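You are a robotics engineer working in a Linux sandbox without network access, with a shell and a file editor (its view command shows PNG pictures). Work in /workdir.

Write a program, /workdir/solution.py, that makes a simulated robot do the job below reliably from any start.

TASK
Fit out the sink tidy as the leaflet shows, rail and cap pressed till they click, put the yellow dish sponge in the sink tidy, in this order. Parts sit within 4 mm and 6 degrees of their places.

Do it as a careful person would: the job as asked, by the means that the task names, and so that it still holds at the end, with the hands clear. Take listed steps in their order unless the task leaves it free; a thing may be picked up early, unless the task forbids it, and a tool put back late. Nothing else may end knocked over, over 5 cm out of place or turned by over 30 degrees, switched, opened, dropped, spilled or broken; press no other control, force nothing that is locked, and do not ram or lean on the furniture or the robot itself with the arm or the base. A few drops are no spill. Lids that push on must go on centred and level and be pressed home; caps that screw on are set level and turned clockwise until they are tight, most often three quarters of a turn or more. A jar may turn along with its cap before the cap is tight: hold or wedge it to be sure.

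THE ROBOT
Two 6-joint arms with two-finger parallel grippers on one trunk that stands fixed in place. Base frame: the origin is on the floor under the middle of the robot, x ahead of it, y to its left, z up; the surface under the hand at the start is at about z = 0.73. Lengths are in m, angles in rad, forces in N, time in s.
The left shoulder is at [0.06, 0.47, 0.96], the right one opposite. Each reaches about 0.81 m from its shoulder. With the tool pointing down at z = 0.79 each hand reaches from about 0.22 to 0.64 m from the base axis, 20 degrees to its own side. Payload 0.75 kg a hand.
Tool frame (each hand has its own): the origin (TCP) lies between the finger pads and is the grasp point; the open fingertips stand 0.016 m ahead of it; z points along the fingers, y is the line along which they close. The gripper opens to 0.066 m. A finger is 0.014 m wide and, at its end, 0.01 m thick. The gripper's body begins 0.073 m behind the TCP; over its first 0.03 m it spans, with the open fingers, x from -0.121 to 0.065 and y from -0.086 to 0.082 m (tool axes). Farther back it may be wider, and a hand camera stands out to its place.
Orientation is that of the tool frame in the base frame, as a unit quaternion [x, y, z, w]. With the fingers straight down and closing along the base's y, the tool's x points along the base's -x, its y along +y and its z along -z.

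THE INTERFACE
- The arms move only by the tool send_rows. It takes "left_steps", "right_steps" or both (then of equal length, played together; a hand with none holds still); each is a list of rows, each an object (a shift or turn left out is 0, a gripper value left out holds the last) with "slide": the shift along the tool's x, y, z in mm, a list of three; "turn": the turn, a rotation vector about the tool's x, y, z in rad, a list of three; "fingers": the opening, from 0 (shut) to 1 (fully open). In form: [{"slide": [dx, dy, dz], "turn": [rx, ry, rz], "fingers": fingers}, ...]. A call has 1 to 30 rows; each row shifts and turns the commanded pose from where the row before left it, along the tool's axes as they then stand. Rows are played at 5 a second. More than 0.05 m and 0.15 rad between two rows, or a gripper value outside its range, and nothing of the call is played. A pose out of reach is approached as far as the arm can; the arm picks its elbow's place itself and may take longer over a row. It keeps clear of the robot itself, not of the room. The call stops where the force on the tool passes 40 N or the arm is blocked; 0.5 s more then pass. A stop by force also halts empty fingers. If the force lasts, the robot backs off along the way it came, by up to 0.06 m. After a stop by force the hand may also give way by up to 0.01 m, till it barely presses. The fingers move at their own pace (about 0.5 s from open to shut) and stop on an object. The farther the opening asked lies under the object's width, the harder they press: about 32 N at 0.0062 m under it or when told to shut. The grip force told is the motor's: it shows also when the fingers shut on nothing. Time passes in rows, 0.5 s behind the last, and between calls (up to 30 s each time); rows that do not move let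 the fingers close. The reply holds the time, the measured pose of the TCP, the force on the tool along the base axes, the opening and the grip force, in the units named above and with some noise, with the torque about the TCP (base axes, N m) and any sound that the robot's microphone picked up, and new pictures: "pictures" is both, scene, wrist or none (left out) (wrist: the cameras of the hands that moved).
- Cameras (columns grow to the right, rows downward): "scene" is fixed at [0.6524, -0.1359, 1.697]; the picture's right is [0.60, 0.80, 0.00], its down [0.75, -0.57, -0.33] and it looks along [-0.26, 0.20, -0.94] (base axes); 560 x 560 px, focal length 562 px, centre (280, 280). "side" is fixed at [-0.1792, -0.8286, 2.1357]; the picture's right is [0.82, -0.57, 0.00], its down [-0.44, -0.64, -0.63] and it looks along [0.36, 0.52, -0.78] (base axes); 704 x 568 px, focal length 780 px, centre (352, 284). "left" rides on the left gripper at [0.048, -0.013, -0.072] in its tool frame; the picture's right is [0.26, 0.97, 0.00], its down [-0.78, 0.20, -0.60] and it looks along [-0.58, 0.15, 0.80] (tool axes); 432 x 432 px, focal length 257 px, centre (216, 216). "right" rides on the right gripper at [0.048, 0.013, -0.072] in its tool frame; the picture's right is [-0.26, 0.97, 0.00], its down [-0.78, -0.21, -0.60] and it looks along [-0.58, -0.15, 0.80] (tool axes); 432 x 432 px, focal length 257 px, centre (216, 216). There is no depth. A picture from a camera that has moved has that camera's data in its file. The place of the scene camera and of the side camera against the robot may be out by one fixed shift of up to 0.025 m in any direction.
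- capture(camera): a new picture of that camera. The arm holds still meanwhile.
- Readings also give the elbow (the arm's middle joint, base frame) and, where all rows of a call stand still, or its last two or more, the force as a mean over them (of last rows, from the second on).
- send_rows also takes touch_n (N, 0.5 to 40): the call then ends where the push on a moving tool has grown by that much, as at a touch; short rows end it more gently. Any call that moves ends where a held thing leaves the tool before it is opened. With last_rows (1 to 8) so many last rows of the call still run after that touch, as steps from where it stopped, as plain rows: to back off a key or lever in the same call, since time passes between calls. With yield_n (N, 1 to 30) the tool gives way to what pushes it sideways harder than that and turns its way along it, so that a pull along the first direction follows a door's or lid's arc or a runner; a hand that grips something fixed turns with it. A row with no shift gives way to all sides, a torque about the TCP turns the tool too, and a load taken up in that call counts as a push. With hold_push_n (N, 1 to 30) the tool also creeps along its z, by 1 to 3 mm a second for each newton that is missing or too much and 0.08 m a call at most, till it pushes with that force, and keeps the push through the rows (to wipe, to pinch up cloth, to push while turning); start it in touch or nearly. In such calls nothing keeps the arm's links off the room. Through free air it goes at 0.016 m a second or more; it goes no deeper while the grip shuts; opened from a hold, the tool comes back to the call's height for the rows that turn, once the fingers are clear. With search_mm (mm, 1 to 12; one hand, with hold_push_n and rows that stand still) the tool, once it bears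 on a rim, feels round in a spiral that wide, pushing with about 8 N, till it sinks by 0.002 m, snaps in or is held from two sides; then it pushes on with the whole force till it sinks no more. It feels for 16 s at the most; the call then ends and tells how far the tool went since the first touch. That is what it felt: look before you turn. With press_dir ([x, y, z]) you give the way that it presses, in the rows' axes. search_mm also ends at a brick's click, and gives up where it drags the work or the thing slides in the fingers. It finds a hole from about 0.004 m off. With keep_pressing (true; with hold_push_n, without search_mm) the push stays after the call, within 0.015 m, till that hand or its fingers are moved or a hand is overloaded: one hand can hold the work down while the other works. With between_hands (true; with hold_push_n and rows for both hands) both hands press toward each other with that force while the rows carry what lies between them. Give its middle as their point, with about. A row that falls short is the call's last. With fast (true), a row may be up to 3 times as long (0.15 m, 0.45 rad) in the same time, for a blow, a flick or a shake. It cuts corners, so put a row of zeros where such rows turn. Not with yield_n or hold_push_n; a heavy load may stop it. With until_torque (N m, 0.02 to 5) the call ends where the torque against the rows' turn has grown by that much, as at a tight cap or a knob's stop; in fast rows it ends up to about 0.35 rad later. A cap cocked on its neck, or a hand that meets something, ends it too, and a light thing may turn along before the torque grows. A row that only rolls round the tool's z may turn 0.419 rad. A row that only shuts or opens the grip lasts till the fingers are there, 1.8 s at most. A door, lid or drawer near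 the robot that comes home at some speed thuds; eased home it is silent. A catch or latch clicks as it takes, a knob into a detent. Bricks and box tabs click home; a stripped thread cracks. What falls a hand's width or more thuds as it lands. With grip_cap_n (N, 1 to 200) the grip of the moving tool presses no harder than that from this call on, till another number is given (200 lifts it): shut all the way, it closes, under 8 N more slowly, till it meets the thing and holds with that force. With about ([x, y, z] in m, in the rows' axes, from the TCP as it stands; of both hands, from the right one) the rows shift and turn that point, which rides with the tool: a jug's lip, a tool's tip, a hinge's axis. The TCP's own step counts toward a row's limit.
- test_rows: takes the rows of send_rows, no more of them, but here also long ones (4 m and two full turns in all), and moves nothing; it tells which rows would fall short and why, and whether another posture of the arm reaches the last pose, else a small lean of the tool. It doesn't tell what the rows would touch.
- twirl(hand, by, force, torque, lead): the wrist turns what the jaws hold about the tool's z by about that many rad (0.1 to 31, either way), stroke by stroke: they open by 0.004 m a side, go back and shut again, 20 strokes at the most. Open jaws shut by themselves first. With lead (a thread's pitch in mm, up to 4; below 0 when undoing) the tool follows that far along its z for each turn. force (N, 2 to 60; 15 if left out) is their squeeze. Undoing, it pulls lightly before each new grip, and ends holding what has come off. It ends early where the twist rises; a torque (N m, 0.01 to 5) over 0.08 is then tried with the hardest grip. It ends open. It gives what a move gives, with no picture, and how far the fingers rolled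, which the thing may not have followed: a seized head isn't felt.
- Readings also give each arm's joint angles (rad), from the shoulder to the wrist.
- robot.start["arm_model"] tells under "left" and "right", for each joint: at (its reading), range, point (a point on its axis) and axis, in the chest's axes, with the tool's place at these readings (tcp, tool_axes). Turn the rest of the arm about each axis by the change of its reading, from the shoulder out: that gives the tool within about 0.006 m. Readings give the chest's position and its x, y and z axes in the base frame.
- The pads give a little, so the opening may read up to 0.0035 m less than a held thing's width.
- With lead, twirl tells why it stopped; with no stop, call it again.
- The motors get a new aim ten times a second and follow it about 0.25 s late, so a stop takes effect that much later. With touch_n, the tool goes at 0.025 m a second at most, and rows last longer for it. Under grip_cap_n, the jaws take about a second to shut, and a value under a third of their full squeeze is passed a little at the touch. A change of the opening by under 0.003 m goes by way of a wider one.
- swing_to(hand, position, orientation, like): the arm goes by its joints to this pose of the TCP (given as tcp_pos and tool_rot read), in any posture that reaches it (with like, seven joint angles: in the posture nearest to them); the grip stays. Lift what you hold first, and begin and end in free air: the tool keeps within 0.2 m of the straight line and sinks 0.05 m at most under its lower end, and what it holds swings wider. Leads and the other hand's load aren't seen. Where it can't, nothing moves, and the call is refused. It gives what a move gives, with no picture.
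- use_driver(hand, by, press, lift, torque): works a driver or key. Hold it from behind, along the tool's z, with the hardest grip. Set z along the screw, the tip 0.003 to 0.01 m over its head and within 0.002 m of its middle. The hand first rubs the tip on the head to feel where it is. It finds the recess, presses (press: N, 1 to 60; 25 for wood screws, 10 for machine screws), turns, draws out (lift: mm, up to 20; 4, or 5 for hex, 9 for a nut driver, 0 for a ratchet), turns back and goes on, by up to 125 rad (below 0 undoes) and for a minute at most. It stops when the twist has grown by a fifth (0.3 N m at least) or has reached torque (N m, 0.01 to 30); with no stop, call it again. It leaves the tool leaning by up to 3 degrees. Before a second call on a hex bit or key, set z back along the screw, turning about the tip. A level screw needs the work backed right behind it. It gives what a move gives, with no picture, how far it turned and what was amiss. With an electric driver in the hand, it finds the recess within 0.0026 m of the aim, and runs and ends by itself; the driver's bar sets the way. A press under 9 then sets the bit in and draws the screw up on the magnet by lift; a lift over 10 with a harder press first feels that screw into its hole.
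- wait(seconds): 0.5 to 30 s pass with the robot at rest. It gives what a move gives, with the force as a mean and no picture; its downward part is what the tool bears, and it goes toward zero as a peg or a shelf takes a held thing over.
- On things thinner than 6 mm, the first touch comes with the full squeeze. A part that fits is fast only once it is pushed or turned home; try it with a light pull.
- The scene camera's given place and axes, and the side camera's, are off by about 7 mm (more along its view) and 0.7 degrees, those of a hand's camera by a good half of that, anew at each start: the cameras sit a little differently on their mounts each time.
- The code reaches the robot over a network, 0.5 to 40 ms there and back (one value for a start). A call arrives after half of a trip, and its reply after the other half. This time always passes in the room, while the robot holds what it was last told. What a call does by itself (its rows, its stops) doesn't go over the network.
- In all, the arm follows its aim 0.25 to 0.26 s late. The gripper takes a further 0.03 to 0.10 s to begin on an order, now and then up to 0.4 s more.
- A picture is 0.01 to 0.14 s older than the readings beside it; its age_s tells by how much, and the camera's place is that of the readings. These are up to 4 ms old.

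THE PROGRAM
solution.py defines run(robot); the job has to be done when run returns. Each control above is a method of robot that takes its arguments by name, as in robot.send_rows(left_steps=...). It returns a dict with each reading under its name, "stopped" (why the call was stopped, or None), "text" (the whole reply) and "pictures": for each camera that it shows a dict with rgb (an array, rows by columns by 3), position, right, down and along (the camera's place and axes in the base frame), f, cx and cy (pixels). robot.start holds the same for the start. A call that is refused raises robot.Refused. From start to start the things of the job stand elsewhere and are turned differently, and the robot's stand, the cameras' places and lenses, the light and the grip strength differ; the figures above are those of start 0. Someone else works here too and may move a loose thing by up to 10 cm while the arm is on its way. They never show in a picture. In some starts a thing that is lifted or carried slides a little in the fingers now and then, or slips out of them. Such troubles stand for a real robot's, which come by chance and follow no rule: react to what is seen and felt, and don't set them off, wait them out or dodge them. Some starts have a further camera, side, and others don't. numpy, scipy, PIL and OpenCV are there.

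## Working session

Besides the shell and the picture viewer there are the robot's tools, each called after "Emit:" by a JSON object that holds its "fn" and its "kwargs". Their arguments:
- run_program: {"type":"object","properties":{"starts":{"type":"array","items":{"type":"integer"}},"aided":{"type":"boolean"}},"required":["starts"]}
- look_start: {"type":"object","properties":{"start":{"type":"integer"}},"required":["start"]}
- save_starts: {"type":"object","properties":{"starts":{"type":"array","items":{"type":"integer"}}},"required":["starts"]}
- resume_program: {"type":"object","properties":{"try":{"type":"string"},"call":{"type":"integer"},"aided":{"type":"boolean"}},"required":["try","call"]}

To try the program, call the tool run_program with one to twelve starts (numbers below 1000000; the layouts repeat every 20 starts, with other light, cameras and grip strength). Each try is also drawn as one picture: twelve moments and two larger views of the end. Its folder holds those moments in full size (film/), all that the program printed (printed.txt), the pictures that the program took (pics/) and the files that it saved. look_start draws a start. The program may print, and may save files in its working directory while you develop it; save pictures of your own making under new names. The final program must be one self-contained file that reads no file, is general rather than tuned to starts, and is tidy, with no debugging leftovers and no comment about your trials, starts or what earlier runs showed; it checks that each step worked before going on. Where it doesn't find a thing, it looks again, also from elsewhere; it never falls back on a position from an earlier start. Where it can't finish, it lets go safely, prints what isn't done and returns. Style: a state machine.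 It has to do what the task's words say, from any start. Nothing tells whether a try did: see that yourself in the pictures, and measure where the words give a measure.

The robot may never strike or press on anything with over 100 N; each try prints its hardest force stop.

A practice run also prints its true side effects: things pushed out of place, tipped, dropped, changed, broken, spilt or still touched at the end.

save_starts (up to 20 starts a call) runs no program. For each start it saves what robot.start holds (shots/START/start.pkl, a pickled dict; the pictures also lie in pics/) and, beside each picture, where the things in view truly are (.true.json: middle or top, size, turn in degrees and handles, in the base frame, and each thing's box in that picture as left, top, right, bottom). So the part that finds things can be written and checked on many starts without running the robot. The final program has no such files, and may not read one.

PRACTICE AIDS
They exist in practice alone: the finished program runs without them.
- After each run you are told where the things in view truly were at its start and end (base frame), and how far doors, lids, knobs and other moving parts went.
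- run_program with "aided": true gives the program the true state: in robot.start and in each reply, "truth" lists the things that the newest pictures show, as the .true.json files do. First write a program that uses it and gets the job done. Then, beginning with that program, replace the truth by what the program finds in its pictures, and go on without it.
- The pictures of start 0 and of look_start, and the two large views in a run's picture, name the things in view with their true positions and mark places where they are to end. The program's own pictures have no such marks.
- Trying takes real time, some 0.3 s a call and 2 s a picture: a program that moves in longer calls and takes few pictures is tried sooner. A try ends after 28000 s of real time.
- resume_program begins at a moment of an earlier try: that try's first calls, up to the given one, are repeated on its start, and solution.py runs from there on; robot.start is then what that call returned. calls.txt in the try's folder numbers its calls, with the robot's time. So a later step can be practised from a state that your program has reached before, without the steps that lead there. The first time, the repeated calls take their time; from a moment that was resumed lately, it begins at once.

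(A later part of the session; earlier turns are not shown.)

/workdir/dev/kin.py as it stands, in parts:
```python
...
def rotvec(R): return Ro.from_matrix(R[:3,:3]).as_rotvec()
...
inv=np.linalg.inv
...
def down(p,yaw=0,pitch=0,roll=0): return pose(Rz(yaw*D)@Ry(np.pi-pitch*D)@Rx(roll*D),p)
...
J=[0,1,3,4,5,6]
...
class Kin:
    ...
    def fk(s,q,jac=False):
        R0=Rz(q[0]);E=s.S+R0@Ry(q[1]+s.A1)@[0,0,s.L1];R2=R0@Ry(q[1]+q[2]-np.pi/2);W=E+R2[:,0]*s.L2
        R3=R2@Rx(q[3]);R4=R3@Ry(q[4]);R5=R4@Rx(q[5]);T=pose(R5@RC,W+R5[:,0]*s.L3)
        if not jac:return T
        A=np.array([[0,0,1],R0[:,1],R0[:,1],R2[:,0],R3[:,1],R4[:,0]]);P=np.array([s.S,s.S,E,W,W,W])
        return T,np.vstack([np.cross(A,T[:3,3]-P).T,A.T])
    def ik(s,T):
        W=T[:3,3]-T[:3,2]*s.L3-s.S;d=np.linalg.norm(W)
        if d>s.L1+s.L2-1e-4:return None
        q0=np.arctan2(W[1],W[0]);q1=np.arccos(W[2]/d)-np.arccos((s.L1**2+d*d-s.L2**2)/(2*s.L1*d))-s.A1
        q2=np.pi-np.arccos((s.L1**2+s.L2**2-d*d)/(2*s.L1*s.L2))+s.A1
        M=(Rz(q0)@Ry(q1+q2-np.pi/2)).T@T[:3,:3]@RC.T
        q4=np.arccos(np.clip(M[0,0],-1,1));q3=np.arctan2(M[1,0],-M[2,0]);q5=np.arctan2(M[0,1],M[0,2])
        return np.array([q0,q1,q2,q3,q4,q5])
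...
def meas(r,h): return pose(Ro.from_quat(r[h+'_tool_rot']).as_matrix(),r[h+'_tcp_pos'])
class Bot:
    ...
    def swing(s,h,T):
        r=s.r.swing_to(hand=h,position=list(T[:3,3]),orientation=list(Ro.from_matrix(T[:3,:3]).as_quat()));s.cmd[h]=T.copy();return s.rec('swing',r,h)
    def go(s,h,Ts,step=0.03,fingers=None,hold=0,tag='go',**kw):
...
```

```bash
cd /workdir && head -110 runs/007_start13/printed.txt
```

```text
[  3.5   2.    3.    3.    2.    2.    2.    0.5  10.3 -13.6  -2.1   2.9   8.1  -5.1  -4.8  -1. ]
[  4.3   4.    6.    6.    4.    4.    4.    0.7  13.8 -11.7  -0.8   2.9   8.1  -8.8  -9.4  -1.2]
[  5.    6.    9.    9.    6.    6.    6.    0.3  15.6 -10.    0.4   4.4   7.5  -6.9  -8.1  -0.5]
[ 6.   8.  12.  12.   8.   8.   8.   2.7 19.6 -5.2  5.8  8.7  6.9 -7.8 -8.5 -1.5]
[ 6.7 10.  15.  15.  10.  10.  10.   2.5 19.4 -5.6 10.2  7.7  5.8 -6.4 -7.4  0.1]
[ 7.5 12.  18.  18.  12.  12.  12.   4.4 26.4  1.4  8.7  8.8  8.  -7.8 -9.3 -2. ]
[ 8.3 14.  21.  21.  14.  14.  14.   9.  26.8  1.1  8.9  8.1 12.6 -7.6 -8.  -0.3]
[ 9.1 16.  24.  24.  16.  16.  16.  11.2 34.2 10.6  8.2 15.8 14.9 -7.9 -9.9 -1.6]
[ 9.8 18.  27.  27.  18.  18.  18.  13.1 34.4 10.7  8.3 15.7 16.8 -5.2 -7.8 -0.2]
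[10.6 20.  30.  30.  20.  20.  20.  13.2 40.1 16.3 19.5 19.7 18.8 -6.9 -8.4 -0.6]
[ 11.3  22.   33.   33.   22.   22.   22.   14.7  43.4  21.5  19.5  21.7  18.4  -7.7 -10.3  -1.1]
[12.  24.  36.  36.  24.  24.  24.  18.8 43.8 22.4 19.7 22.  22.5 -6.5 -7.8  0.2]
[ 12.8  26.   39.   39.   26.   26.   26.   20.5  45.5  21.5  22.3  22.5  25.6  -7.6 -10.1  -1.2]
[13.5 28.  42.  42.  28.  28.  28.  23.4 48.4 23.1 20.9 22.4 28.8 -8.8 -9.1 -0.9]
[14.3 28.  42.  42.  28.  28.  28.  23.7 48.9 24.3 20.9 23.1 29.1 -7.5 -9.6 -1.1]
[ 15.   28.   42.   42.   28.   28.   28.   23.4  52.1  29.   23.1  30.5  28.5  -8.4 -10.1  -0.1]
[15.8 26.  39.  39.  26.  26.  26.  23.2 53.5 31.  22.8 33.9 28.3 -6.6 -9.9 -1.9]
[16.5 24.  36.  36.  24.  24.  24.  23.3 54.  33.4 22.8 35.9 28.5 -8.  -9.6 -0.8]
[17.3 22.  33.  33.  22.  22.  22.  23.5 52.5 29.  22.7 20.1 24.6  6.   6.3  1.3]
[18.  20.  30.  30.  20.  20.  20.  23.1 52.9 28.6 23.9 20.9 21.9  5.5  6.9  1.4]
[18.8 18.  27.  27.  18.  18.  18.  23.1 53.7 29.9 23.5 24.3 20.1  2.4  3.7 -1.1]
[19.5 16.  24.  24.  16.  16.  16.  21.8 51.5 25.8 15.2 18.8 18.   6.1  8.  -0.6]
[20.2 14.  21.  21.  14.  14.  14.  22.1 51.2 25.  12.4 17.9 18.8  6.5  7.9  0.8]
[21.  12.  18.  18.  12.  12.  12.  17.  51.8 17.8 14.3 16.  13.3  7.5 10.2 -0.3]
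[21.7 10.  15.  15.  10.  10.  10.  15.5 52.6 19.6 13.9 20.  11.9  5.1  6.6 -0.5]
[22.5  8.  12.  12.   8.   8.   8.  13.2 44.6  5.7 10.3  6.5  6.2  8.6  9.6 -0.2]
[23.2  6.   9.   9.   6.   6.   6.  11.6 42.9  2.4 10.3  4.9  6.6  6.4  8.1 -2.1]
[24.   4.   6.   6.   4.   4.   4.   6.8 43.3  3.6 11.3  7.4  1.6  3.5  4.2 -2. ]
[24.7  2.   3.   3.   2.   2.   2.   6.7 38.8 -0.2  7.6  3.3  2.2  9.  10.6 -1.6]
[25.5  0.   0.   0.   0.   0.   0.   5.6 33.8 -3.2 -0.7  1.3  0.8  9.2 11.1 -0.1]
[26.2 -2.  -3.  -3.  -2.  -2.  -2.   2.6 33.9 -3.4 -0.8  1.1 -0.1  7.8 10.3 -1.2]
[27.  -4.  -6.  -6.  -4.  -4.  -4.   2.8 30.  -6.8 -2.1  0.  -1.7  8.1 10.1 -0.1]
[27.7 -6.  -9.  -9.  -6.  -6.  -6.  -1.5 27.1 -9.  -2.2  0.7 -6.   8.4 10.4 -0.4]
[ 28.5  -8.  -12.  -12.   -8.   -8.   -8.   -3.7  22.8 -12.6  -4.4  -4.6  -9.7   8.9  10.9   0.1]
[ 29.2  -8.  -12.  -12.   -8.   -8.   -8.   -3.9  22.1 -13.4  -4.4  -4.7  -9.9   9.1  10.   -1. ]
[ 30.   -8.  -12.  -12.   -8.   -8.   -8.   -4.1  21.9 -13.9  -4.4  -4.9 -10.1   9.   10.4  -0.4]
[ 30.7  -6.   -9.   -9.   -6.   -6.   -6.   -4.7  21.7 -14.9  -2.8  -6.9  -9.1   9.2   9.5   0.1]
[ 31.5  -4.   -6.   -6.   -4.   -4.   -4.   -4.9  21.9 -14.4  -2.8  -6.7  -9.2   7.2   8.8  -1.9]
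[ 32.2  -2.   -3.   -3.   -2.   -2.   -2.   -4.9  21.1 -15.5  -2.7   3.1  -5.   -3.1  -4.2  -2.4]
[ 33.    0.   -0.   -0.    0.    0.    0.   -4.9  21.4 -14.1  -2.6   4.   -3.1  -2.6  -4.2  -2.4]
[ 33.7   2.    3.    3.    2.    2.    2.   -1.4  20.8 -14.5  -3.7   2.7   2.7  -1.3  -2.7  -2.4]
[ 34.4   4.    6.    6.    4.    4.    4.    1.7  20.9 -14.2  -4.4  -1.5   5.9  -0.3  -0.6  -0.5]
[ 35.2   6.    9.    9.    6.    6.    6.    1.9  21.5 -12.9   2.6   1.6   6.7  -6.4  -6.9  -2.1]
[35.9  8.  12.  12.   8.   8.   8.   2.  21.8 -9.   2.9  2.4  6.7 -6.8 -8.8 -1.4]
[36.7 10.  15.  15.  10.  10.  10.   6.5 21.6 -9.2  3.   2.3  9.2 -5.6 -6.7 -0.6]
[37.4 12.  18.  18.  12.  12.  12.   7.7 28.7  3.1  5.3 13.6 12.  -7.  -9.9 -1.3]
[38.2 14.  21.  21.  14.  14.  14.  11.3 32.2  8.2  5.4 15.1 15.6 -7.5 -9.6 -0.9]
[38.9 16.  24.  24.  16.  16.  16.  11.4 32.   6.7 14.  14.9 14.1 -7.1 -8.9 -0.8]
[ 39.6  18.   27.   27.   18.   18.   18.   12.8  34.9  10.   15.3  16.8  15.3  -7.7 -10.7  -1.2]
[40.4 20.  30.  30.  20.  20.  20.  14.2 36.7 10.5 15.3 15.4 16.6 -6.9 -9.4 -0.7]
[ 41.1  22.   33.   33.   22.   22.   22.   17.6  43.5  23.2  16.4  25.6  21.9  -6.9 -10.3  -1.6]
[41.9 24.  36.  36.  24.  24.  24.  19.3 44.3 24.1 18.1 24.6 23.3 -3.5 -5.6 -0.5]
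[42.6 24.  36.  36.  24.  24.  24.  19.4 44.6 24.6 18.1 24.8 23.4 -3.9 -6.3  0.7]
[44.8  2.   3.   3.   2.   2.   2.   3.4 12.9 -9.5 -3.3  2.9  7.3 -5.2 -3.7  0.8]
[45.5  4.   6.   6.   4.   4.   4.   3.  15.2 -9.   4.9  9.8  3.7 -9.4 -8.2 -0.1]
[46.3  6.   9.   9.   6.   6.   6.   2.5 19.2 -7.9  6.1  8.7  2.8 -9.5 -7.8 -0.1]
[47.   8.  12.  12.   8.   8.   8.   4.4 24.3 -3.2  3.  11.   8.1 -9.4 -8.1  0. ]
[47.8 10.  15.  15.  10.  10.  10.   4.2 26.2  0.   6.1 13.7  8.8 -9.9 -9.5 -1.1]
[48.5 12.  18.  18.  12.  12.  12.   7.1 27.7  3.   4.5 15.4 12.3 -7.8 -6.1  0.7]
[ 49.2  14.   21.   21.   14.   14.   14.    9.2  29.9   4.4   9.5  16.5  13.9 -10.1  -7.6  -0.8]
[50.  16.  24.  24.  16.  16.  16.   9.5 34.4  9.5 12.1 18.4 15.4 -9.9 -8.9 -0.3]
[50.9 18.  27.  27.  18.  18.  18.  11.8 35.5 10.9 17.1 20.6 17.2 -5.9 -5.8 -0.7]
[51.7 20.  30.  30.  20.  20.  20.  13.4 37.2 11.6 16.6 19.7 17.1 -8.4 -7.6 -0.2]
[52.4 22.  33.  33.  22.  22.  22.  15.4 36.4  9.4 19.4 16.7 19.9 -3.1 -3.2  1.4]
[53.3 24.  36.  36.  24.  24.  24.  19.6 41.  12.2 21.9 19.9 25.3 -9.3 -9.6  0. ]
[54.  26.  39.  39.  26.  26.  26.  19.4 41.5 13.  25.5 21.1 23.4 -6.1 -6.9  1. ]
[54.8 28.  42.  42.  28.  28.  28.  21.5 44.  12.6 24.6 20.6 28.5 -8.8 -7.6  0. ]
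[55.5 28.  42.  42.  28.  28.  28.  21.6 44.2 13.1 24.5 20.8 28.6 -8.2 -8.1 -0.3]
[56.3 28.  42.  42.  28.  28.  28.  21.9 44.6 14.1 24.4 21.5 28.9 -8.1 -7.8  0.6]
[ 57.   26.   39.   39.   26.   26.   26.   22.2  48.1  18.6  24.3  22.5  29.2 -10.4  -9.4  -1.1]
[ 57.8  24.   36.   36.   24.   24.   24.   21.6  48.6  21.   26.6  28.8  21.2 -10.2  -7.4  -0.5]
[58.5 22.  33.  33.  22.  22.  22.  21.9 49.1 21.9 22.5 26.2 21.  -0.6  0.1  1.1]
[59.2 20.  30.  30.  20.  20.  20.  21.7 48.4 20.3 22.6 25.3 20.9 -5.7 -5.6 -1.5]
[60.  18.  27.  27.  18.  18.  18.  21.8 48.  20.7 21.4 24.4 21.6 -0.5  0.9  0.4]
[60.7 16.  24.  24.  16.  16.  16.  21.3 47.4 18.7 20.5 19.2 17.2  6.4  4.9  0.1]
[61.5 14.  21.  21.  14.  14.  14.  18.4 48.  20.1 20.  20.5 14.6  2.2  2.5 -0.6]
[62.2 12.  18.  18.  12.  12.  12.  15.8 48.9 19.3 20.9 21.4  9.6  7.1  8.3 -0.1]
[63.  10.  15.  15.  10.  10.  10.  14.2 47.7 11.7 11.8  9.7  6.   9.6  7.8  0. ]
[63.9  8.  12.  12.   8.   8.   8.  12.5 46.1  6.5 11.2 10.6  9.2  8.3  7.2 -1.2]
[64.7  6.   9.   9.   6.   6.   6.  10.9 46.8  8.7 11.2 13.   3.5  9.3  8.5 -1.5]
[65.4  4.   6.   6.   4.   4.   4.  10.2 46.1  7.2  9.2 13.   3.7 11.3 10.  -1.2]
[66.2  2.   3.   3.   2.   2.   2.   7.3 38.3 -5.1  9.5  1.7  0.9 11.3  9.8 -1.3]
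[66.9  0.   0.   0.   0.   0.   0.   3.4 37.2 -5.2 12.6  2.3 -6.6  9.2  8.1 -2.2]
[67.6 -2.  -3.  -3.  -2.  -2.  -2.   2.2 35.2 -6.2  5.2  4.1 -4.2  8.   7.3 -2.5]
[68.4 -4.  -6.  -6.  -4.  -4.  -4.   0.8 32.1 -6.9  5.8 -0.2 -8.4 11.9  9.2 -1.3]
[ 69.1  -6.   -9.   -9.   -6.   -6.   -6.   -3.2  25.5 -15.    3.6  -5.3 -11.5  10.4  10.5  -0.7]
[ 70.   -8.  -12.  -12.   -8.   -8.   -8.   -3.3  24.8 -12.6  -8.9  -1.3  -9.7  11.6   9.   -1. ]
[ 70.7  -8.  -12.  -12.   -8.   -8.   -8.   -3.4  24.4 -13.5  -9.6  -1.7  -7.4  12.6   9.2  -0.8]
[ 71.5  -8.  -12.  -12.   -8.   -8.   -8.   -3.4  23.7 -14.2  -9.6  -1.9  -7.5  11.    9.   -1.5]
[ 72.2  -6.   -9.   -9.   -6.   -6.   -6.   -3.4  23.  -16.2  -8.7  -3.9  -3.7   7.5   6.3  -1.6]
[ 73.   -4.   -6.   -6.   -4.   -4.   -4.   -3.7  22.8 -15.9  -5.5  -7.1  -3.5   9.1   7.    0.1]
[ 73.7  -2.   -3.   -3.   -2.   -2.   -2.   -3.9  23.6 -13.7  -1.8   0.1  -5.4   0.2   0.3  -2.5]
[ 74.5   0.   -0.   -0.    0.    0.    0.   -3.2  23.9 -12.4  -0.5   5.   -3.   -5.1  -4.5  -3.2]
[ 75.2   2.    3.    3.    2.    2.    2.   -3.2  23.6 -11.9  -0.5   5.8  -3.1  -5.7  -4.9  -2.3]
[76.   4.   6.   6.   4.   4.   4.  -0.4 23.3 -7.6 -0.   9.9  1.  -8.  -7.4 -2. ]
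[76.7  6.   9.   9.   6.   6.   6.   1.5 23.4 -7.9 -0.2  8.7  7.  -5.2 -4.7 -0.2]
[77.4  8.  12.  12.   8.   8.   8.   3.4 23.1 -8.3  1.   3.6  8.6 -3.3 -2.6  0.2]
[ 78.2  10.   15.   15.   10.   10.   10.    5.9  24.4  -1.5   0.9  13.1  15.  -10.   -8.   -0.8]
[ 79.1  12.   18.   18.   12.   12.   12.    7.   24.2  -4.5   8.2   9.6  12.8 -10.8  -8.    0.4]
[79.9 14.  21.  21.  14.  14.  14.   7.5 25.6 -1.8 12.  13.5 13.2 -6.8 -6.5  0. ]
[ 80.6  16.   24.   24.   16.   16.   16.    8.4  31.4   4.5  20.8  15.5  10.3 -10.1  -8.4  -1.6]
[81.4 18.  27.  27.  18.  18.  18.   9.  32.5  5.9 20.4 15.7 11.  -7.1 -5.4  0. ]
[82.1 20.  30.  30.  20.  20.  20.  13.2 34.7  3.5 20.4 12.4 17.5 -8.9 -7.4  0.3]
[82.9 22.  33.  33.  22.  22.  22.  16.5 38.4  6.3 17.7 11.8 24.2 -8.8 -8.3 -1. ]
[ 83.6  24.   36.   36.   24.   24.   24.   15.9  47.7  24.5  29.7  32.8  15.8 -10.3  -8.5  -1.1]
[84.4 24.  36.  36.  24.  24.  24.  16.  50.4 29.4 29.7 35.  15.7 -9.7 -8.6 -1.2]
[87.   2.   3.   3.   2.   2.   2.   4.2 17.7 -2.7 -1.9 -2.  -1.   4.   2.7 -1.6]
[87.8  4.   6.   6.   4.   4.   4.   4.4 17.6 -3.1 -1.9 -2.4  1.2  4.9  3.1 -0.8]
[88.5  6.   9.   9.   6.   6.   6.   4.1 17.4 -2.3  3.9  2.4  4.3  1.  -0.4 -1. ]
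[89.2  8.  12.  12.   8.   8.   8.   4.1 17.4 -2.3  4.   2.4  6.3 -0.8 -0.9 -1.8]
```

```bash
cd /workdir && cat dev/kin.py > solution.py && cat >> solution.py <<'E'
def run(robot):
    b=Bot(robot);h='right';k=b.kin[h];out=[]
    b.swing('left',down((0.3,0.45,1.05),-20))
    T=down((0.40,-0.1,0.95),0,0)
    b.swing(h,T);q0=k.ik(T);d=np.zeros(6)
    def show(tag,r):
        M=meas(r,h);print(tag,'%.1f'%r['time_s'],((b.cmd[h][:3,3]-T[:3,3])*1e3).round(1),((M[:3,3]-b.cmd[h][:3,3])*1e3).round(1),(rotvec(M@inv(T))*1e3).round(0),((k.ik(M)-k.ik(b.cmd[h]))*1e3).round(0),r[h+'_wrist_force'])
    for i in range(14): show('zero1',robot.send_rows(right_steps=[{'slide':[0,0,0]}]))
    for i in range(4): show('wait',robot.wait(seconds=1))
    for i in range(8): show('zero10',robot.send_rows(right_steps=[{'slide':[0,0,0]}]*10))
    C=T.copy()
    for i in range(20): C[2,3]-=.002;show('down2',b.go(h,C.copy()))
    for i in range(8): C[2,3]-=.002;show('down2 slow',b.go(h,C.copy(),step=.0004))
    for i in range(8): C[2,3]-=.002;show('down2 hold',b.go(h,C.copy(),hold=3))
    for i in range(8): C[2,3]-=.002;show('down2 touch',b.go(h,C.copy(),touch_n=30))
    for i in range(12): C[0,3]+=.001;show('x1',b.go(h,C.copy()))
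    for i in range(12): C[0,3]-=.001;show('-x1',b.go(h,C.copy()))
    print(b.last['text'])
E
```

```text
(no output)
```

Emit:
{"fn": "run_program", "kwargs": {"starts": [13]}}

```text
start 13: the program ran to its end; ended at 103 s after 96 calls; force stops 0; side effects: none; picture: runs/008_start13/film.png
truly, at the start (base frame, m): sink tidy middle [0.308, -0.002, 0.748], turned -89.0 degrees; drain grid middle [0.474, 0.061, 0.76], turned -90.0 degrees; soap bottle middle [0.268, -0.224, 0.783], turned -82.0 degrees; pot brush middle [0.354, -0.227, 0.769], turned 133.0 degrees; cloth rail middle [0.476, -0.255, 0.799], turned -91.0 degrees; soap cap middle [0.228, -0.325, 0.743], turned -137.0 degrees; dish sponge middle [0.335, 0.262, 0.75]; sink tidy top [0.299, 0.029, 0.741], turned -89.0 degrees; rail block middle [0.476, -0.255, 0.75], turned -91.0 degrees; steel bowl middle [0.338, 0.304, 0.767], turned -95.0 degrees; dish sponge middle [0.342, 0.346, 0.75]; leaflet middle [0.646, 0.033, 0.863], turned -90.0 degrees
truly, at the end (base frame, m): sink tidy middle [0.308, -0.002, 0.748], turned -89.0 degrees; drain grid middle [0.474, 0.061, 0.76], turned -90.0 degrees; soap bottle middle [0.268, -0.224, 0.783], turned -82.0 degrees; pot brush middle [0.354, -0.227, 0.769], turned 133.0 degrees; cloth rail middle [0.476, -0.255, 0.799], turned -91.0 degrees; soap cap middle [0.228, -0.325, 0.743], turned -137.0 degrees; dish sponge middle [0.335, 0.262, 0.75]; sink tidy top [0.299, 0.029, 0.741], turned -89.0 degrees; rail block middle [0.476, -0.255, 0.75], turned -91.0 degrees; leaflet middle [0.646, 0.033, 0.863], turned -90.0 degrees; dish sponge middle [0.342, 0.346, 0.75]; steel bowl middle [0.338, 0.304, 0.767], turned -95.0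 degrees
20.   6.] [ 6.  8. 14.  1.  6. -0.] [-7.8, -7.9, 0.8]
x1 92.1 [  9.   0. -88.] [-6.5 -2.4 -7.4] [-20.  20.   6.] [ 6.  8. 12.  1.  8. -1.] [-8.0, -8.4, 0.1]
x1 92.8 [ 10.   0. -88.] [-6.4 -2.3 -7.3] [-20.  20.   6.] [ 6.  8. 11.  1.  9. -1.] [-8.5, -8.5, 0.1]
x1 93.6 [ 11.   0. -88.] [-5.9 -2.3 -7.1] [-20.  20.   6.] [ 5.  9.  9.  1. 10. -1.] [-8.1, -7.6, 0.1]
x1 94.3 [ 12.   0. -88.] [-6.8 -2.2 -7. ] [-20.  20.   6.] [ 6.  7. 13.  1.  9.  0.] [-8.0, -7.5, 0.3]
-x1 95.1 [ 11.   0. -88.] [-5.6 -2.2 -7. ] [-20.  20.   4.] [ 5. 10.  7.  1. 11.  0.] [-8.3, -7.7, 1.4]
-x1 95.8 [ 10.   0. -88.] [-4.5 -2.2 -7. ] [-18.  20.   4.] [ 3. 11.  4.  2. 11. -2.] [-2.3, -1.2, 0.9]
-x1 96.6 [  9.   0. -88.] [-3.1 -1.8 -7.3] [-16.  18.   4.] [ 1. 14.  0.  2.  9. -4.] [1.6, 2.3, 1.1]
-x1 97.3 [  8.  -0. -88.] [-2.  -1.8 -7.5] [-16.  16.   4.] [ 0. 16. -2.  1.  9. -4.] [3.6, 4.4, 1.1]
-x1 98.1 [  7.   0. -88.] [-1.6 -2.2 -8.6] [-18.  18.   4.] [-1. 20. -5.  1. 10. -5.] [4.6, 4.9, 1.0]
-x1 98.8 [  6.  -0. -88.] [-1.3 -3.1 -9.5] [-18.  20.   4.] [-3. 20. -2.  2.  9. -8.] [5.3, 5.3, 0.2]
-x1 99.6 [  5.   0. -88.] [-0.4 -3.2 -9.6] [-18.  20.   4.] [-5. 22. -6.  2. 10. -9.] [6.0, 5.1, 0.6]
-x1 100.3 [  4.   0. -88.] [ -0.4  -4.  -11.5] [-22.  20.   4.] [-5. 25. -3. -1.  8. -8.] [6.9, 6.5, -0.1]
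-x1 101.1 [  3.   0. -88.] [ -0.2  -5.  -12.6] [-24.  24.   2.] [-7. 27. -4.  1. 10. -9.] [7.1, 7.6, -1.6]
-x1 101.8 [  2.   0. -88.] [ -0.9  -5.2 -14.4] [-26.  26.  -0.] [-6. 29. -1.  1.  9. -7.] [8.0, 8.2, -2.1]
-x1 102.6 [  1.   0. -88.] [ -1.1  -5.2 -16.1] [-26.  26.  -2.] [-6. 31.  1.  1.  4. -4.] [10.0, 10.6, -2.5]
-x1 103.3 [  0.   0. -88.] [ -0.3  -5.2 -16. ] [-26.  26.  -2.] [-7. 33. -2.  1.  6. -6.] [9.0, 8.6, -2.1]
time_s: 103.3
left_tcp_pos: [0.2982, 0.4503, 1.0458]
left_tool_rot: [0.174, 0.985, 0.002, -0.008]
left_wrist_force: [0.2, -0.4, 0.0]
left_torque: [0.02, 0.0, -0.01]
left_width: 0.066
left_gripper_force: 0.0
left_joint angles: [0.087, -0.386, 0.0, 2.005, -0.005, 1.538, -0.264]
left_elbow: [0.0, 0.4737, 1.2601]
right_tcp_pos: [0.3997, -0.1052, 0.846]
right_tool_rot: [0.001, 1.0, -0.013, -0.013]
right_wrist_force: [9.0, 8.6, -2.1]
right_torque: [-0.05, 0.05, 0.09]
right_width: 0.066
right_gripper_force: 0.0
right_joint angles: [0.82, 0.653, 0.0, 1.318, 0.002, 1.21, 0.82]
right_elbow: [0.215, -0.3042, 1.1646]
right joints allow a turn about the tool's z of: [2.094, -3.84]
chest position: [0.0002, 0.0, 0.9598]
chest axes: [[1.0, 0.0, 0.0], [0.0, 1.0, 0.0], [0.0, 0.0, 1.0]]
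```

```bash
cd /workdir && cat runs/008_start13/printed.txt
```

```text
zero1 3.7 [0. 0. 0.] [-2.4 -3.7 -9.6] [-20.  20.   8.] [ -2.  10.  15.   1.   3. -10.] [-7.7, -9.0, -2.1]
zero1 4.5 [0. 0. 0.] [-2.4 -3.6 -9.8] [-20.  20.   8.] [ -2.  11.  15.   1.   2. -10.] [-8.7, -9.1, -0.9]
zero1 5.2 [0. 0. 0.] [-2.3 -3.5 -9.7] [-20.  20.   8.] [ -2.  11.  14.   1.   3. -10.] [-7.6, -7.9, -2.5]
zero1 6.0 [0. 0. 0.] [-2.2 -3.4 -9.7] [-20.  20.   8.] [ -2.  12.  13.   1.   4. -10.] [-7.3, -8.4, -1.5]
zero1 6.7 [0. 0. 0.] [-2.2 -3.3 -9.6] [-20.  20.   8.] [ -2.  12.  12.   1.   4. -10.] [-6.9, -8.5, -0.2]
zero1 7.4 [0. 0. 0.] [-2.1 -3.2 -9.6] [-20.  20.   8.] [ -2.  13.  11.   1.   4. -10.] [-6.1, -7.6, -1.2]
zero1 8.2 [0. 0. 0.] [-2.3 -3.4 -9.4] [-20.  20.   8.] [ -2.  11.  13.   1.   4. -10.] [-5.8, -7.5, -0.1]
zero1 8.9 [0. 0. 0.] [-2.2 -3.4 -9.3] [-20.  20.   8.] [ -2.  12.  12.   1.   5. -10.] [-6.4, -7.0, -1.4]
zero1 9.7 [0. 0. 0.] [-2.2 -3.3 -9.3] [-20.  20.   8.] [ -2.  12.  11.   1.   5. -10.] [-5.6, -7.4, -1.1]
zero1 10.4 [0. 0. 0.] [-2.1 -3.2 -9.3] [-20.  20.   8.] [ -2.  12.  11.   1.   5. -10.] [-5.9, -6.6, 0.1]
zero1 11.2 [0. 0. 0.] [-2.1 -3.2 -9.3] [-20.  20.   6.] [-2. 12. 11.  1.  5. -8.] [-5.6, -6.8, -0.3]
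zero1 11.9 [0. 0. 0.] [-2.  -3.1 -9.3] [-20.  20.   6.] [-2. 13. 10.  1.  6. -8.] [-5.3, -5.9, -0.9]
zero1 12.7 [0. 0. 0.] [-2.  -3.1 -9.3] [-20.  20.   6.] [-2. 13. 10.  1.  6. -8.] [-5.7, -6.1, -1.0]
zero1 13.4 [0. 0. 0.] [-2.  -3.  -9.3] [-20.  18.   6.] [-1. 12. 11. -0.  4. -7.] [-3.8, -5.5, -0.2]
wait 14.9 [0. 0. 0.] [-1.9 -2.9 -9.3] [-20.  18.   6.] [-1. 13. 10. -0.  4. -7.] [-5.3, -5.8, 0.2]
wait 16.5 [0. 0. 0.] [-1.7 -2.8 -9.4] [-20.  18.   6.] [-1. 14.  9. -0.  4. -7.] [-4.0, -5.4, 0.2]
wait 18.0 [0. 0. 0.] [-1.7 -2.7 -9.4] [-20.  18.   6.] [-1. 14.  8. -0.  5. -7.] [-3.9, -4.5, 0.5]
wait 19.6 [0. 0. 0.] [-1.6 -2.7 -9.4] [-20.  18.   6.] [-1. 14.  8. -0.  5. -7.] [-4.3, -4.4, -0.1]
zero10 22.1 [0. 0. 0.] [-1.6 -2.5 -9.5] [-20.  18.   6.] [-1. 15.  7. -0.  5. -7.] [-2.8, -3.7, 0.1]
zero10 24.6 [0. 0. 0.] [-1.5 -2.5 -9.5] [-20.  18.   6.] [-1. 15.  7. -0.  5. -7.] [-1.7, -3.5, 0.3]
zero10 27.2 [0. 0. 0.] [-1.5 -2.4 -9.6] [-20.  18.   6.] [-1. 15.  6. -0.  5. -7.] [-2.8, -3.4, -0.6]
zero10 29.7 [0. 0. 0.] [-1.5 -2.3 -9.7] [-20.  18.   6.] [-1. 16.  6. -0.  5. -7.] [-3.2, -3.3, 0.4]
zero10 32.3 [0. 0. 0.] [-1.4 -2.3 -9.8] [-20.  18.   6.] [-1. 16.  6. -0.  5. -7.] [-2.5, -3.6, 0.2]
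zero10 34.8 [0. 0. 0.] [-1.4 -2.2 -9.8] [-20.  18.   6.] [-1. 16.  5. -0.  5. -7.] [-2.2, -2.2, -0.6]
zero10 37.4 [0. 0. 0.] [-1.4 -2.2 -9.9] [-20.  18.   6.] [-1. 16.  6. -0.  5. -7.] [-1.3, -3.1, 0.6]
zero10 39.9 [0. 0. 0.] [ -1.4  -2.1 -10. ] [-20.  18.   6.] [-1. 17.  5. -0.  5. -7.] [-2.1, -1.4, 0.6]
down2 40.6 [ 0.  0. -2.] [-0.9 -1.6 -8.1] [-16.  16.   6.] [-1. 15.  2.  1.  6. -7.] [-0.5, 0.2, 1.3]
down2 41.4 [ 0.  0. -4.] [-0.7 -1.6 -7.9] [-14.  14.   6.] [-1. 14.  4.  1.  2. -8.] [2.6, 2.9, 2.9]
down2 42.1 [ 0.  0. -6.] [-0.7 -1.4 -7.7] [-14.  14.   6.] [-1. 14.  2.  1.  4. -7.] [3.0, 2.5, 1.5]
down2 42.9 [-0. -0. -8.] [-0.7 -1.5 -7.1] [-12.  12.   6.] [-1. 11.  5.  1.  1. -7.] [2.0, 2.0, 2.2]
down2 43.6 [  0.   0. -10.] [-0.6 -1.2 -6.2] [-12.  12.   6.] [-1. 12.  1.  1.  4. -7.] [2.5, 2.1, 3.3]
down2 44.4 [  0.   0. -12.] [-0.1 -0.9 -4.9] [-10.  10.   6.] [-1. 11. -2.  1.  5. -7.] [-0.4, -0.4, 3.0]
down2 45.1 [  0.   0. -14.] [-0.2 -0.8 -4.7] [-8.  8.  6.] [-1.  9.  1.  0.  2. -7.] [0.8, 1.3, 3.6]
down2 45.9 [  0.   0. -16.] [-0.2 -0.9 -4.1] [-8.  8.  6.] [-1.  8. -0.  0.  3. -7.] [1.3, 1.1, 2.7]
down2 46.6 [  0.   0. -18.] [-0.3 -0.9 -4.6] [-8.  8.  6.] [-1.  9.  1.  0.  2. -7.] [0.9, 1.0, 3.0]
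down2 47.4 [  0.   0. -20.] [-0.5 -1.1 -4.2] [-8.  8.  6.] [-1.  7.  2.  0.  2. -7.] [0.3, 0.9, 4.0]
down2 48.1 [  0.   0. -22.] [-0.6 -1.6 -4.5] [-8.  8.  6.] [-1.  6.  5.  0.  0. -8.] [1.4, 1.5, 3.4]
down2 48.9 [  0.   0. -24.] [-0.7 -1.6 -3.7] [-8.  8.  6.] [-1.  5.  4.  0.  2. -7.] [0.8, 1.7, 3.1]
down2 49.6 [  0.   0. -26.] [-0.6 -1.5 -4.5] [-8.  8.  4.] [-1.  6.  4.  0.  0. -5.] [0.9, 1.7, 4.2]
down2 50.4 [  0.   0. -28.] [-0.6 -1.5 -4.7] [-10.  10.   4.] [-1.  9.  1.  1.  4. -5.] [-0.8, -1.0, 2.0]
down2 51.1 [  0.   0. -30.] [-0.8 -1.4 -4.6] [-10.  10.   4.] [-1.  8.  1.  1.  4. -5.] [1.4, 1.8, 3.5]
down2 51.9 [  0.   0. -32.] [-0.4 -1.3 -4.6] [-10.  10.   4.] [-1. 10. -1.  1.  5. -6.] [-0.4, 0.1, 2.4]
down2 52.6 [  0.   0. -34.] [-0.6 -1.4 -4.4] [-10.  10.   4.] [-1.  9. -0.  1.  5. -5.] [1.6, 0.9, 2.2]
down2 53.3 [  0.   0. -36.] [-0.6 -1.5 -4.1] [-8.  8.  4.] [-1.  6.  3.  0.  2. -5.] [0.4, 1.1, 3.2]
down2 54.1 [  0.   0. -38.] [-0.5 -1.5 -3.6] [-8.  8.  4.] [-1.  6.  2.  0.  3. -6.] [0.8, 0.8, 3.2]
down2 54.8 [  0.   0. -40.] [-0.5 -1.4 -4.4] [-8.  8.  4.] [-1.  7.  3.  0.  1. -5.] [0.9, 0.6, 3.2]
down2 slow 56.6 [  0.  -0. -42.] [-0.4 -1.2 -4.4] [-8.  8.  4.] [-1.  8.  1.  0.  2. -5.] [1.2, 0.9, 3.3]
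down2 slow 58.3 [  0.   0. -44.] [-0.7 -1.3 -4.7] [-10.  10.   4.] [-1. 10. -0.  1.  5. -5.] [1.1, 0.4, 3.3]
down2 slow 60.1 [  0.   0. -46.] [-0.8 -1.4 -5. ] [-12.  12.   4.] [-1. 11. -3.  1.  8. -5.] [0.2, -1.5, 2.9]
down2 slow 61.8 [  0.   0. -48.] [-0.7 -1.3 -3.4] [-10.  10.   4.] [-1.  8. -3.  1.  9. -5.] [0.0, 0.1, 2.1]
down2 slow 63.4 [  0.   0. -50.] [-0.4 -1.1 -3.7] [-8. 10.  4.] [-2.  9. -3.  2.  6. -6.] [0.8, -0.2, 3.2]
down2 slow 65.1 [ -0.  -0. -52.] [-1.  -1.5 -3.5] [-10.  10.   4.] [-1.  7. -1.  1.  7. -5.] [1.2, -0.4, 3.8]
down2 slow 66.9 [  0.   0. -54.] [-0.7 -1.3 -4.1] [-10.  10.   4.] [-1.  9. -2.  1.  7. -5.] [1.8, 1.3, 3.1]
down2 slow 68.6 [  0.   0. -56.] [-0.8 -1.3 -3.7] [-10.  10.   4.] [-1.  9. -2.  1.  8. -5.] [0.6, -0.4, 3.8]
down2 hold 70.0 [  0.   0. -58.] [-0.7 -1.3 -3. ] [-10.  10.   4.] [-1.  8. -4.  1. 10. -5.] [-0.4, 0.2, 2.9]
down2 hold 71.3 [  0.   0. -60.] [-1.1 -1.3 -3.2] [-10.  10.   4.] [-0.  7. -2.  1.  9. -5.] [2.1, 1.7, 3.4]
down2 hold 72.6 [  0.   0. -62.] [-0.6 -1.3 -2.7] [-8. 10.  4.] [-2.  7. -3.  2.  9. -6.] [1.2, 0.4, 3.2]
down2 hold 74.0 [  0.   0. -64.] [-0.6 -0.8 -2.8] [-10.  10.   4.] [-0. 10. -7.  1. 12. -5.] [-0.5, -0.2, 3.3]
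down2 hold 75.3 [  0.   0. -66.] [-0.8 -1.3 -2.7] [-8. 10.  4.] [-1.  7. -2.  2.  8. -6.] [1.9, 0.2, 3.0]
down2 hold 76.7 [  0.   0. -68.] [-0.6 -0.9 -2.6] [-10.  10.   4.] [-1.  9. -7.  1. 12. -5.] [-0.6, 0.3, 3.0]
down2 hold 78.0 [  0.   0. -70.] [-0.3 -0.7 -3.4] [-10.  10.   4.] [-1. 11. -8.  1. 11. -5.] [1.5, 0.7, 3.2]
down2 hold 79.4 [  0.   0. -72.] [-0.2 -0.5 -3.3] [-10.  10.   4.] [ -1.  12. -10.   1.  12.  -5.] [0.4, 0.0, 3.4]
down2 touch 80.1 [  0.   0. -74.] [-0.4 -1.  -3.2] [-10.  10.   4.] [-1. 10. -7.  1. 11. -5.] [0.6, 0.3, 3.0]
down2 touch 80.9 [  0.   0. -76.] [-0.3 -0.5 -2.8] [-8.  8.  4.] [-0.  9. -6.  0.  9. -5.] [1.6, 0.4, 2.7]
down2 touch 81.6 [  0.   0. -78.] [-0.1 -0.7 -3. ] [-10.  10.   4.] [ -1.  11. -10.   1.  12.  -5.] [-0.2, -0.6, 2.8]
down2 touch 82.4 [  0.   0. -80.] [-0.6 -0.9 -3.1] [-10.  10.   4.] [-1. 10. -7.  1. 11. -5.] [1.5, 1.6, 3.3]
down2 touch 83.1 [  0.   0. -82.] [-0.9 -0.9 -2.6] [-8. 10.  4.] [-1.  8. -4.  2.  9. -5.] [1.2, 1.8, 3.3]
down2 touch 83.9 [  0.   0. -84.] [-1.  -1.3 -2.9] [-8.  8.  4.] [-0.  6. -0.  0.  6. -5.] [0.9, 1.6, 3.1]
down2 touch 84.6 [  0.   0. -86.] [-1.  -1.4 -2.8] [-10.  10.   4.] [-1.  7. -3.  1. 10. -5.] [0.8, -1.1, 2.8]
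down2 touch 85.4 [  0.   0. -88.] [-0.8 -1.1 -2.1] [-8.  8.  4.] [-0.  6. -3.  0.  8. -5.] [0.3, 1.8, 2.6]
x1 86.1 [  1.   0. -88.] [-1.9 -1.3 -3.1] [-10.  10.   4.] [ 1.  6.  0.  1.  8. -3.] [-0.4, -0.8, 2.1]
x1 86.8 [  2.   0. -88.] [-2.9 -1.6 -4.4] [-12.  12.   4.] [ 2.  7.  4.  1.  6. -2.] [-3.1, -2.9, 0.5]
x1 87.6 [  3.   0. -88.] [-4.3 -1.8 -5.6] [-14.  14.   4.] [ 4.  6.  9.  1.  5. -1.] [-4.9, -6.4, 2.0]
x1 88.3 [  4.   0. -88.] [-5.7 -2.2 -7.3] [-18.  18.   4.] [ 5.  8. 11.  1.  6.  1.] [-6.3, -7.0, 0.1]
x1 89.1 [  5.   0. -88.] [-6.2 -2.  -8.3] [-20.  18.   4.] [ 6. 10. 12. -0.  5.  3.] [-8.4, -8.2, 0.5]
x1 89.8 [  6.  -0. -88.] [-6.7 -2.3 -8.3] [-18.  18.   6.] [ 6.  7. 17.  1.  1. -0.] [-8.9, -7.8, -0.1]
x1 90.6 [  7.   0. -88.] [-6.3 -2.1 -8.1] [-20.  18.   6.] [ 6.  9. 13. -0.  5.  1.] [-9.1, -8.2, -0.4]
x1 91.3 [  8.  -0. -88.] [-6.8 -2.4 -8.1] [-20.  20.   6.] [ 6.  8. 14.  1.  6. -0.] [-7.8, -7.9, 0.8]
x1 92.1 [  9.   0. -88.] [-6.5 -2.4 -7.4] [-20.  20.   6.] [ 6.  8. 12.  1.  8. -1.] [-8.0, -8.4, 0.1]
x1 92.8 [ 10.   0. -88.] [-6.4 -2.3 -7.3] [-20.  20.   6.] [ 6.  8. 11.  1.  9. -1.] [-8.5, -8.5, 0.1]
x1 93.6 [ 11.   0. -88.] [-5.9 -2.3 -7.1] [-20.  20.   6.] [ 5.  9.  9.  1. 10. -1.] [-8.1, -7.6, 0.1]
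x1 94.3 [ 12.   0. -88.] [-6.8 -2.2 -7. ] [-20.  20.   6.] [ 6.  7. 13.  1.  9.  0.] [-8.0, -7.5, 0.3]
-x1 95.1 [ 11.   0. -88.] [-5.6 -2.2 -7. ] [-20.  20.   4.] [ 5. 10.  7.  1. 11.  0.] [-8.3, -7.7, 1.4]
-x1 95.8 [ 10.   0. -88.] [-4.5 -2.2 -7. ] [-18.  20.   4.] [ 3. 11.  4.  2. 11. -2.] [-2.3, -1.2, 0.9]
-x1 96.6 [  9.   0. -88.] [-3.1 -1.8 -7.3] [-16.  18.   4.] [ 1. 14.  0.  2.  9. -4.] [1.6, 2.3, 1.1]
-x1 97.3 [  8.  -0. -88.] [-2.  -1.8 -7.5] [-16.  16.   4.] [ 0. 16. -2.  1.  9. -4.] [3.6, 4.4, 1.1]
-x1 98.1 [  7.   0. -88.] [-1.6 -2.2 -8.6] [-18.  18.   4.] [-1. 20. -5.  1. 10. -5.] [4.6, 4.9, 1.0]
-x1 98.8 [  6.  -0. -88.] [-1.3 -3.1 -9.5] [-18.  20.   4.] [-3. 20. -2.  2.  9. -8.] [5.3, 5.3, 0.2]
-x1 99.6 [  5.   0. -88.] [-0.4 -3.2 -9.6] [-18.  20.   4.] [-5. 22. -6.  2. 10. -9.] [6.0, 5.1, 0.6]
-x1 100.3 [  4.   0. -88.] [ -0.4  -4.  -11.5] [-22.  20.   4.] [-5. 25. -3. -1.  8. -8.] [6.9, 6.5, -0.1]
-x1 101.1 [  3.   0. -88.] [ -0.2  -5.  -12.6] [-24.  24.   2.] [-7. 27. -4.  1. 10. -9.] [7.1, 7.6, -1.6]
-x1 101.8 [  2.   0. -88.] [ -0.9  -5.2 -14.4] [-26.  26.  -0.] [-6. 29. -1.  1.  9. -7.] [8.0, 8.2, -2.1]
-x1 102.6 [  1.   0. -88.] [ -1.1  -5.2 -16.1] [-26.  26.  -2.] [-6. 31.  1.  1.  4. -4.] [10.0, 10.6, -2.5]
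-x1 103.3 [  0.   0. -88.] [ -0.3  -5.2 -16. ] [-26.  26.  -2.] [-7. 33. -2.  1.  6. -6.] [9.0, 8.6, -2.1]
time_s: 103.3
left_tcp_pos: [0.2982, 0.4503, 1.0458]
left_tool_rot: [0.174, 0.985, 0.002, -0.008]
left_wrist_force: [0.2, -0.4, 0.0]
left_torque: [0.02, 0.0, -0.01]
left_width: 0.066
left_gripper_force: 0.0
left_joint angles: [0.087, -0.386, 0.0, 2.005, -0.005, 1.538, -0.264]
left_elbow: [0.0, 0.4737, 1.2601]
right_tcp_pos: [0.3997, -0.1052, 0.846]
right_tool_rot: [0.001, 1.0, -0.013, -0.013]
right_wrist_force: [9.0, 8.6, -2.1]
right_torque: [-0.05, 0.05, 0.09]
right_width: 0.066
right_gripper_force: 0.0
right_joint angles: [0.82, 0.653, 0.0, 1.318, 0.002, 1.21, 0.82]
right_elbow: [0.215, -0.3042, 1.1646]
right joints allow a turn about the tool's z of: [2.094, -3.84]
chest position: [0.0002, 0.0, 0.9598]
chest axes: [[1.0, 0.0, 0.0], [0.0, 1.0, 0.0], [0.0, 0.0, 1.0]]
```

```bash
cd /workdir
cat dev/kin.py > solution.py && cat >> solution.py <<'E'
def gap(A,B): return np.r_[B[:3,3]-A[:3,3],rotvec(B@inv(A))]
BAND=np.array([6,12,9,3,3,4])*1e-3
class C:
    def __init__(s,b,h,f):
        s.b=b;s.h=h;s.k=b.kin[h];s.bias=-np.array([0,23,10,0,0,0])*1e-3;s.band=BAND*f
    def q(s): return s.k.ik(meas(s.b.last,s.h))
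    def goto(s,T,n=1):
        q=s.q();M=meas(s.b.last,s.h);e=gap(M,T)
        dq=s.k.ik(T)-q
        if abs(dq).max()<.03:
            W=np.r_[1,1,1,.15,.15,.15];J=s.k.fk(q,True)[1]*W[:,None]
            dq=np.linalg.solve(J.T@J+.04**2*np.eye(6),J.T@(e*W))
        sg=np.clip(dq/.0012,-1,1)
        qc=q+dq+s.bias+sg*s.band
        s.b.go(s.h,s.k.fk(qc),step=.03/n)
        m=abs(sg)>=1
        s.bias[m]=(qc-s.q()-sg*s.band)[m]
        return gap(T,meas(s.b.last,s.h))*1e3
def run(robot):
    b=Bot(robot);h='right';k=b.kin[h];out=[]
    b.swing('left',down((0.3,0.45,1.05),-20))
    b.swing(h,down((0.40,-0.1,1),0,0))
    rng=np.random.default_rng(0)
    for f in (.6,.9):
      c=C(b,h,f)
      for T in (down((0.40,-0.1,0.93),20,0),down((0.55,-0.1,0.93),30,30),down((0.3,-0.3,0.93),0,0),down((0.5,0.05,0.9),10,35,-20)):
        print('---',f)
        for i in range(6): print('big  ',c.goto(T).round(1),(c.bias*1e3).round(0))
        T[:3,3]+=rng.normal(size=3)*.002
        for i in range(5): print('small',c.goto(T).round(1),(c.bias*1e3).round(0))
        for i in range(4):
            T[2,3]-=.004;print('down ',c.goto(T).round(1),(c.bias*1e3).round(0))
E
```

```text
(no output)
```

Emit:
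{"fn": "run_program", "kwargs": {"starts": [13]}}

```text
start 13: the program ran to its end; ended at 107 s after 122 calls; force stops 0; side effects: none; picture: runs/009_start13/film.png
truly, at the start (base frame, m): sink tidy middle [0.308, -0.002, 0.748], turned -89.0 degrees; drain grid middle [0.474, 0.061, 0.76], turned -90.0 degrees; soap bottle middle [0.268, -0.224, 0.783], turned -82.0 degrees; pot brush middle [0.354, -0.227, 0.769], turned 133.0 degrees; cloth rail middle [0.476, -0.255, 0.799], turned -91.0 degrees; soap cap middle [0.228, -0.325, 0.743], turned -137.0 degrees; dish sponge middle [0.335, 0.262, 0.75]; sink tidy top [0.299, 0.029, 0.741], turned -89.0 degrees; rail block middle [0.476, -0.255, 0.75], turned -91.0 degrees; steel bowl middle [0.338, 0.304, 0.767], turned -95.0 degrees; dish sponge middle [0.342, 0.346, 0.75]; leaflet middle [0.646, 0.033, 0.863], turned -90.0 degrees
truly, at the end (base frame, m): sink tidy middle [0.308, -0.002, 0.748], turned -89.0 degrees; drain grid middle [0.474, 0.061, 0.76], turned -90.0 degrees; soap bottle middle [0.268, -0.224, 0.783], turned -82.0 degrees; pot brush middle [0.354, -0.227, 0.769], turned 133.0 degrees; cloth rail middle [0.476, -0.255, 0.799], turned -91.0 degrees; soap cap middle [0.228, -0.325, 0.743], turned -137.0 degrees; dish sponge middle [0.335, 0.262, 0.75]; sink tidy top [0.299, 0.029, 0.741], turned -89.0 degrees; leaflet middle [0.646, 0.033, 0.863], turned -90.0 degrees; dish sponge middle [0.342, 0.346, 0.75]; steel bowl middle [0.338, 0.304, 0.767], turned -95.0 degrees; rail block middle [0.476, -0.255, 0.75], turned -91.0 degrees
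-0.8  0.1 -3.   3.7 -0.7] [ -2. -19. -17.   1.  -1.  -3.]
small [-0.5 -0.6  0.5 -3.   3.7 -0.7] [ -2. -18. -17.   1.  -8.  -3.]
down  [ 1.3  0.3  3.3  1.7 -6.1  0.1] [ -2. -15. -14.   1.  -5.  -3.]
down  [ 0.5  0.4  1.2  2.9 -1.2 -1.5] [ -2. -14. -15.   0.  -2.  -4.]
down  [ 0.3 -0.5  0.5 -5.2  2.6  1.1] [ -2. -14. -10.   1.  -9.  -4.]
down  [-0.2  0.1 -0.4 -1.5  3.6  2.1] [ -2. -15. -11.   1.  -9.  -1.]
--- 0.9
big   [  0.9   2.3   3.5  10.  -14.    0. ] [-7. -5. -9.  1. -4. -5.]
big   [-0.2 -1.6 -1.4 -2.   6.  -2. ] [ -1.  -8. -11.   1.  -5.  -0.]
big   [ 1.2 -0.7  1.9  4.  -8.  -4. ] [  2.  -1. -11.   4.  -5.  -3.]
big   [-1.   1.6 -0.7  4.   6.   8. ] [ -0.  -5. -11.  -4.  -6.  -3.]
big   [ 0.   0.5  0.8 -0.  -4.   8. ] [ -4.  -2. -11.  -0.  -6.  -1.]
big   [-0.5  0.1 -1.9 -6.   4.  -4. ] [ -7.  -8. -11.   3.  -6.  -9.]
small [ 0.6  0.4  0.3  4.  -2.  -2. ] [ -5.  -8. -11.  -0.  -6.  -8.]
small [0.4 0.3 0.5 2.  0.  0. ] [ -4.  -8. -11.  -2.  -7.  -8.]
small [0.4 0.3 0.4 2.  0.  4. ] [-4. -8. -9. -3. -7. -2.]
small [ 1.4 -1.2  0.3 -6.  -6.   6. ] [-4. -8. -8.  7. -7. -1.]
small [ 0.5  0.1  0.2  0.   0.  -6. ] [-4. -8. -8.  6. -7. -6.]
down  [ 0.2  0.2 -0.6  4.  -2.  -6. ] [ -4.  -7. -12.   6.   1.  -9.]
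down  [ 0.8  0.5  0.1 -0.   4.   6. ] [ -3. -12.  -7.   3.  -2.  -0.]
down  [ 0.1  0.2  0.3  0.   4.  -2. ] [ -3. -13.  -5.   2.  -4.  -1.]
down  [-0.2  0.   1.   2.   0.  -4. ] [ -3. -10.  -6.   0.  -4.  -1.]
--- 0.9
big   [ -1.3  -2.4  -8.6 -14.3  11.9   0.6] [ -1. -17. -14.  -3.  -8.   2.]
big   [ 1.4 -0.5 -3.7 -0.3 -4.4 -3. ] [ -1. -22. -18.   8.   4.  -7.]
big   [ 0.1 -0.3 -1.  -0.6 -2.6 -2.6] [ -2. -23. -20.  12.   6. -11.]
big   [-1.8  0.4  0.2 -3.7  4.3  4.3] [ -2. -23. -17.   4.  -4.  -2.]
big   [ 1.6  0.5  2.2  8.  -2.6  4.2] [  1. -22. -17.  -5.   4.   8.]
big   [-0.2 -0.8 -0.6 -5.2  1.2 -3.2] [ -0. -22. -16.   5.  -2.  -2.]
small [-1.7  1.4  1.4  1.  -0.5 -1.7] [ -4. -21. -13.   5.  -6.  -5.]
small [ 1.1  0.2  1.   5.7 -4.2 -1. ] [ -2. -20. -13.   4.   2.  -4.]
small [-0.4 -2.1 -1.6 -9.1  4.4  0.4] [ -2. -20. -13.   4.  -7.  -4.]
small [ 1.2 -0.1  1.6  5.4 -2.3 -0.6] [ -2. -18. -14.   4.  -2.  -4.]
small [-0.  -0.9  0.2 -0.2  5.7 -0.8] [ -0. -17. -14.  -3.  -8.  -4.]
down  [ 0.9 -0.5  0.8 -2.4 -4.7  5.1] [  1. -15. -17.   0.  -3.   1.]
down  [-0.1 -0.5 -2.1 -4.2  2.9 -0.4] [  1. -17. -18.   0.  -4.  -1.]
down  [ 0.9 -0.1 -1.2 -4.9 -0.7 -3.6] [  1. -22. -13.   0.  -7.  -9.]
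down  [ 0.9  0.7  3.2  0.6 -3.6  2. ] [  1. -22.  -9.  -1.  -8.  -3.]
```

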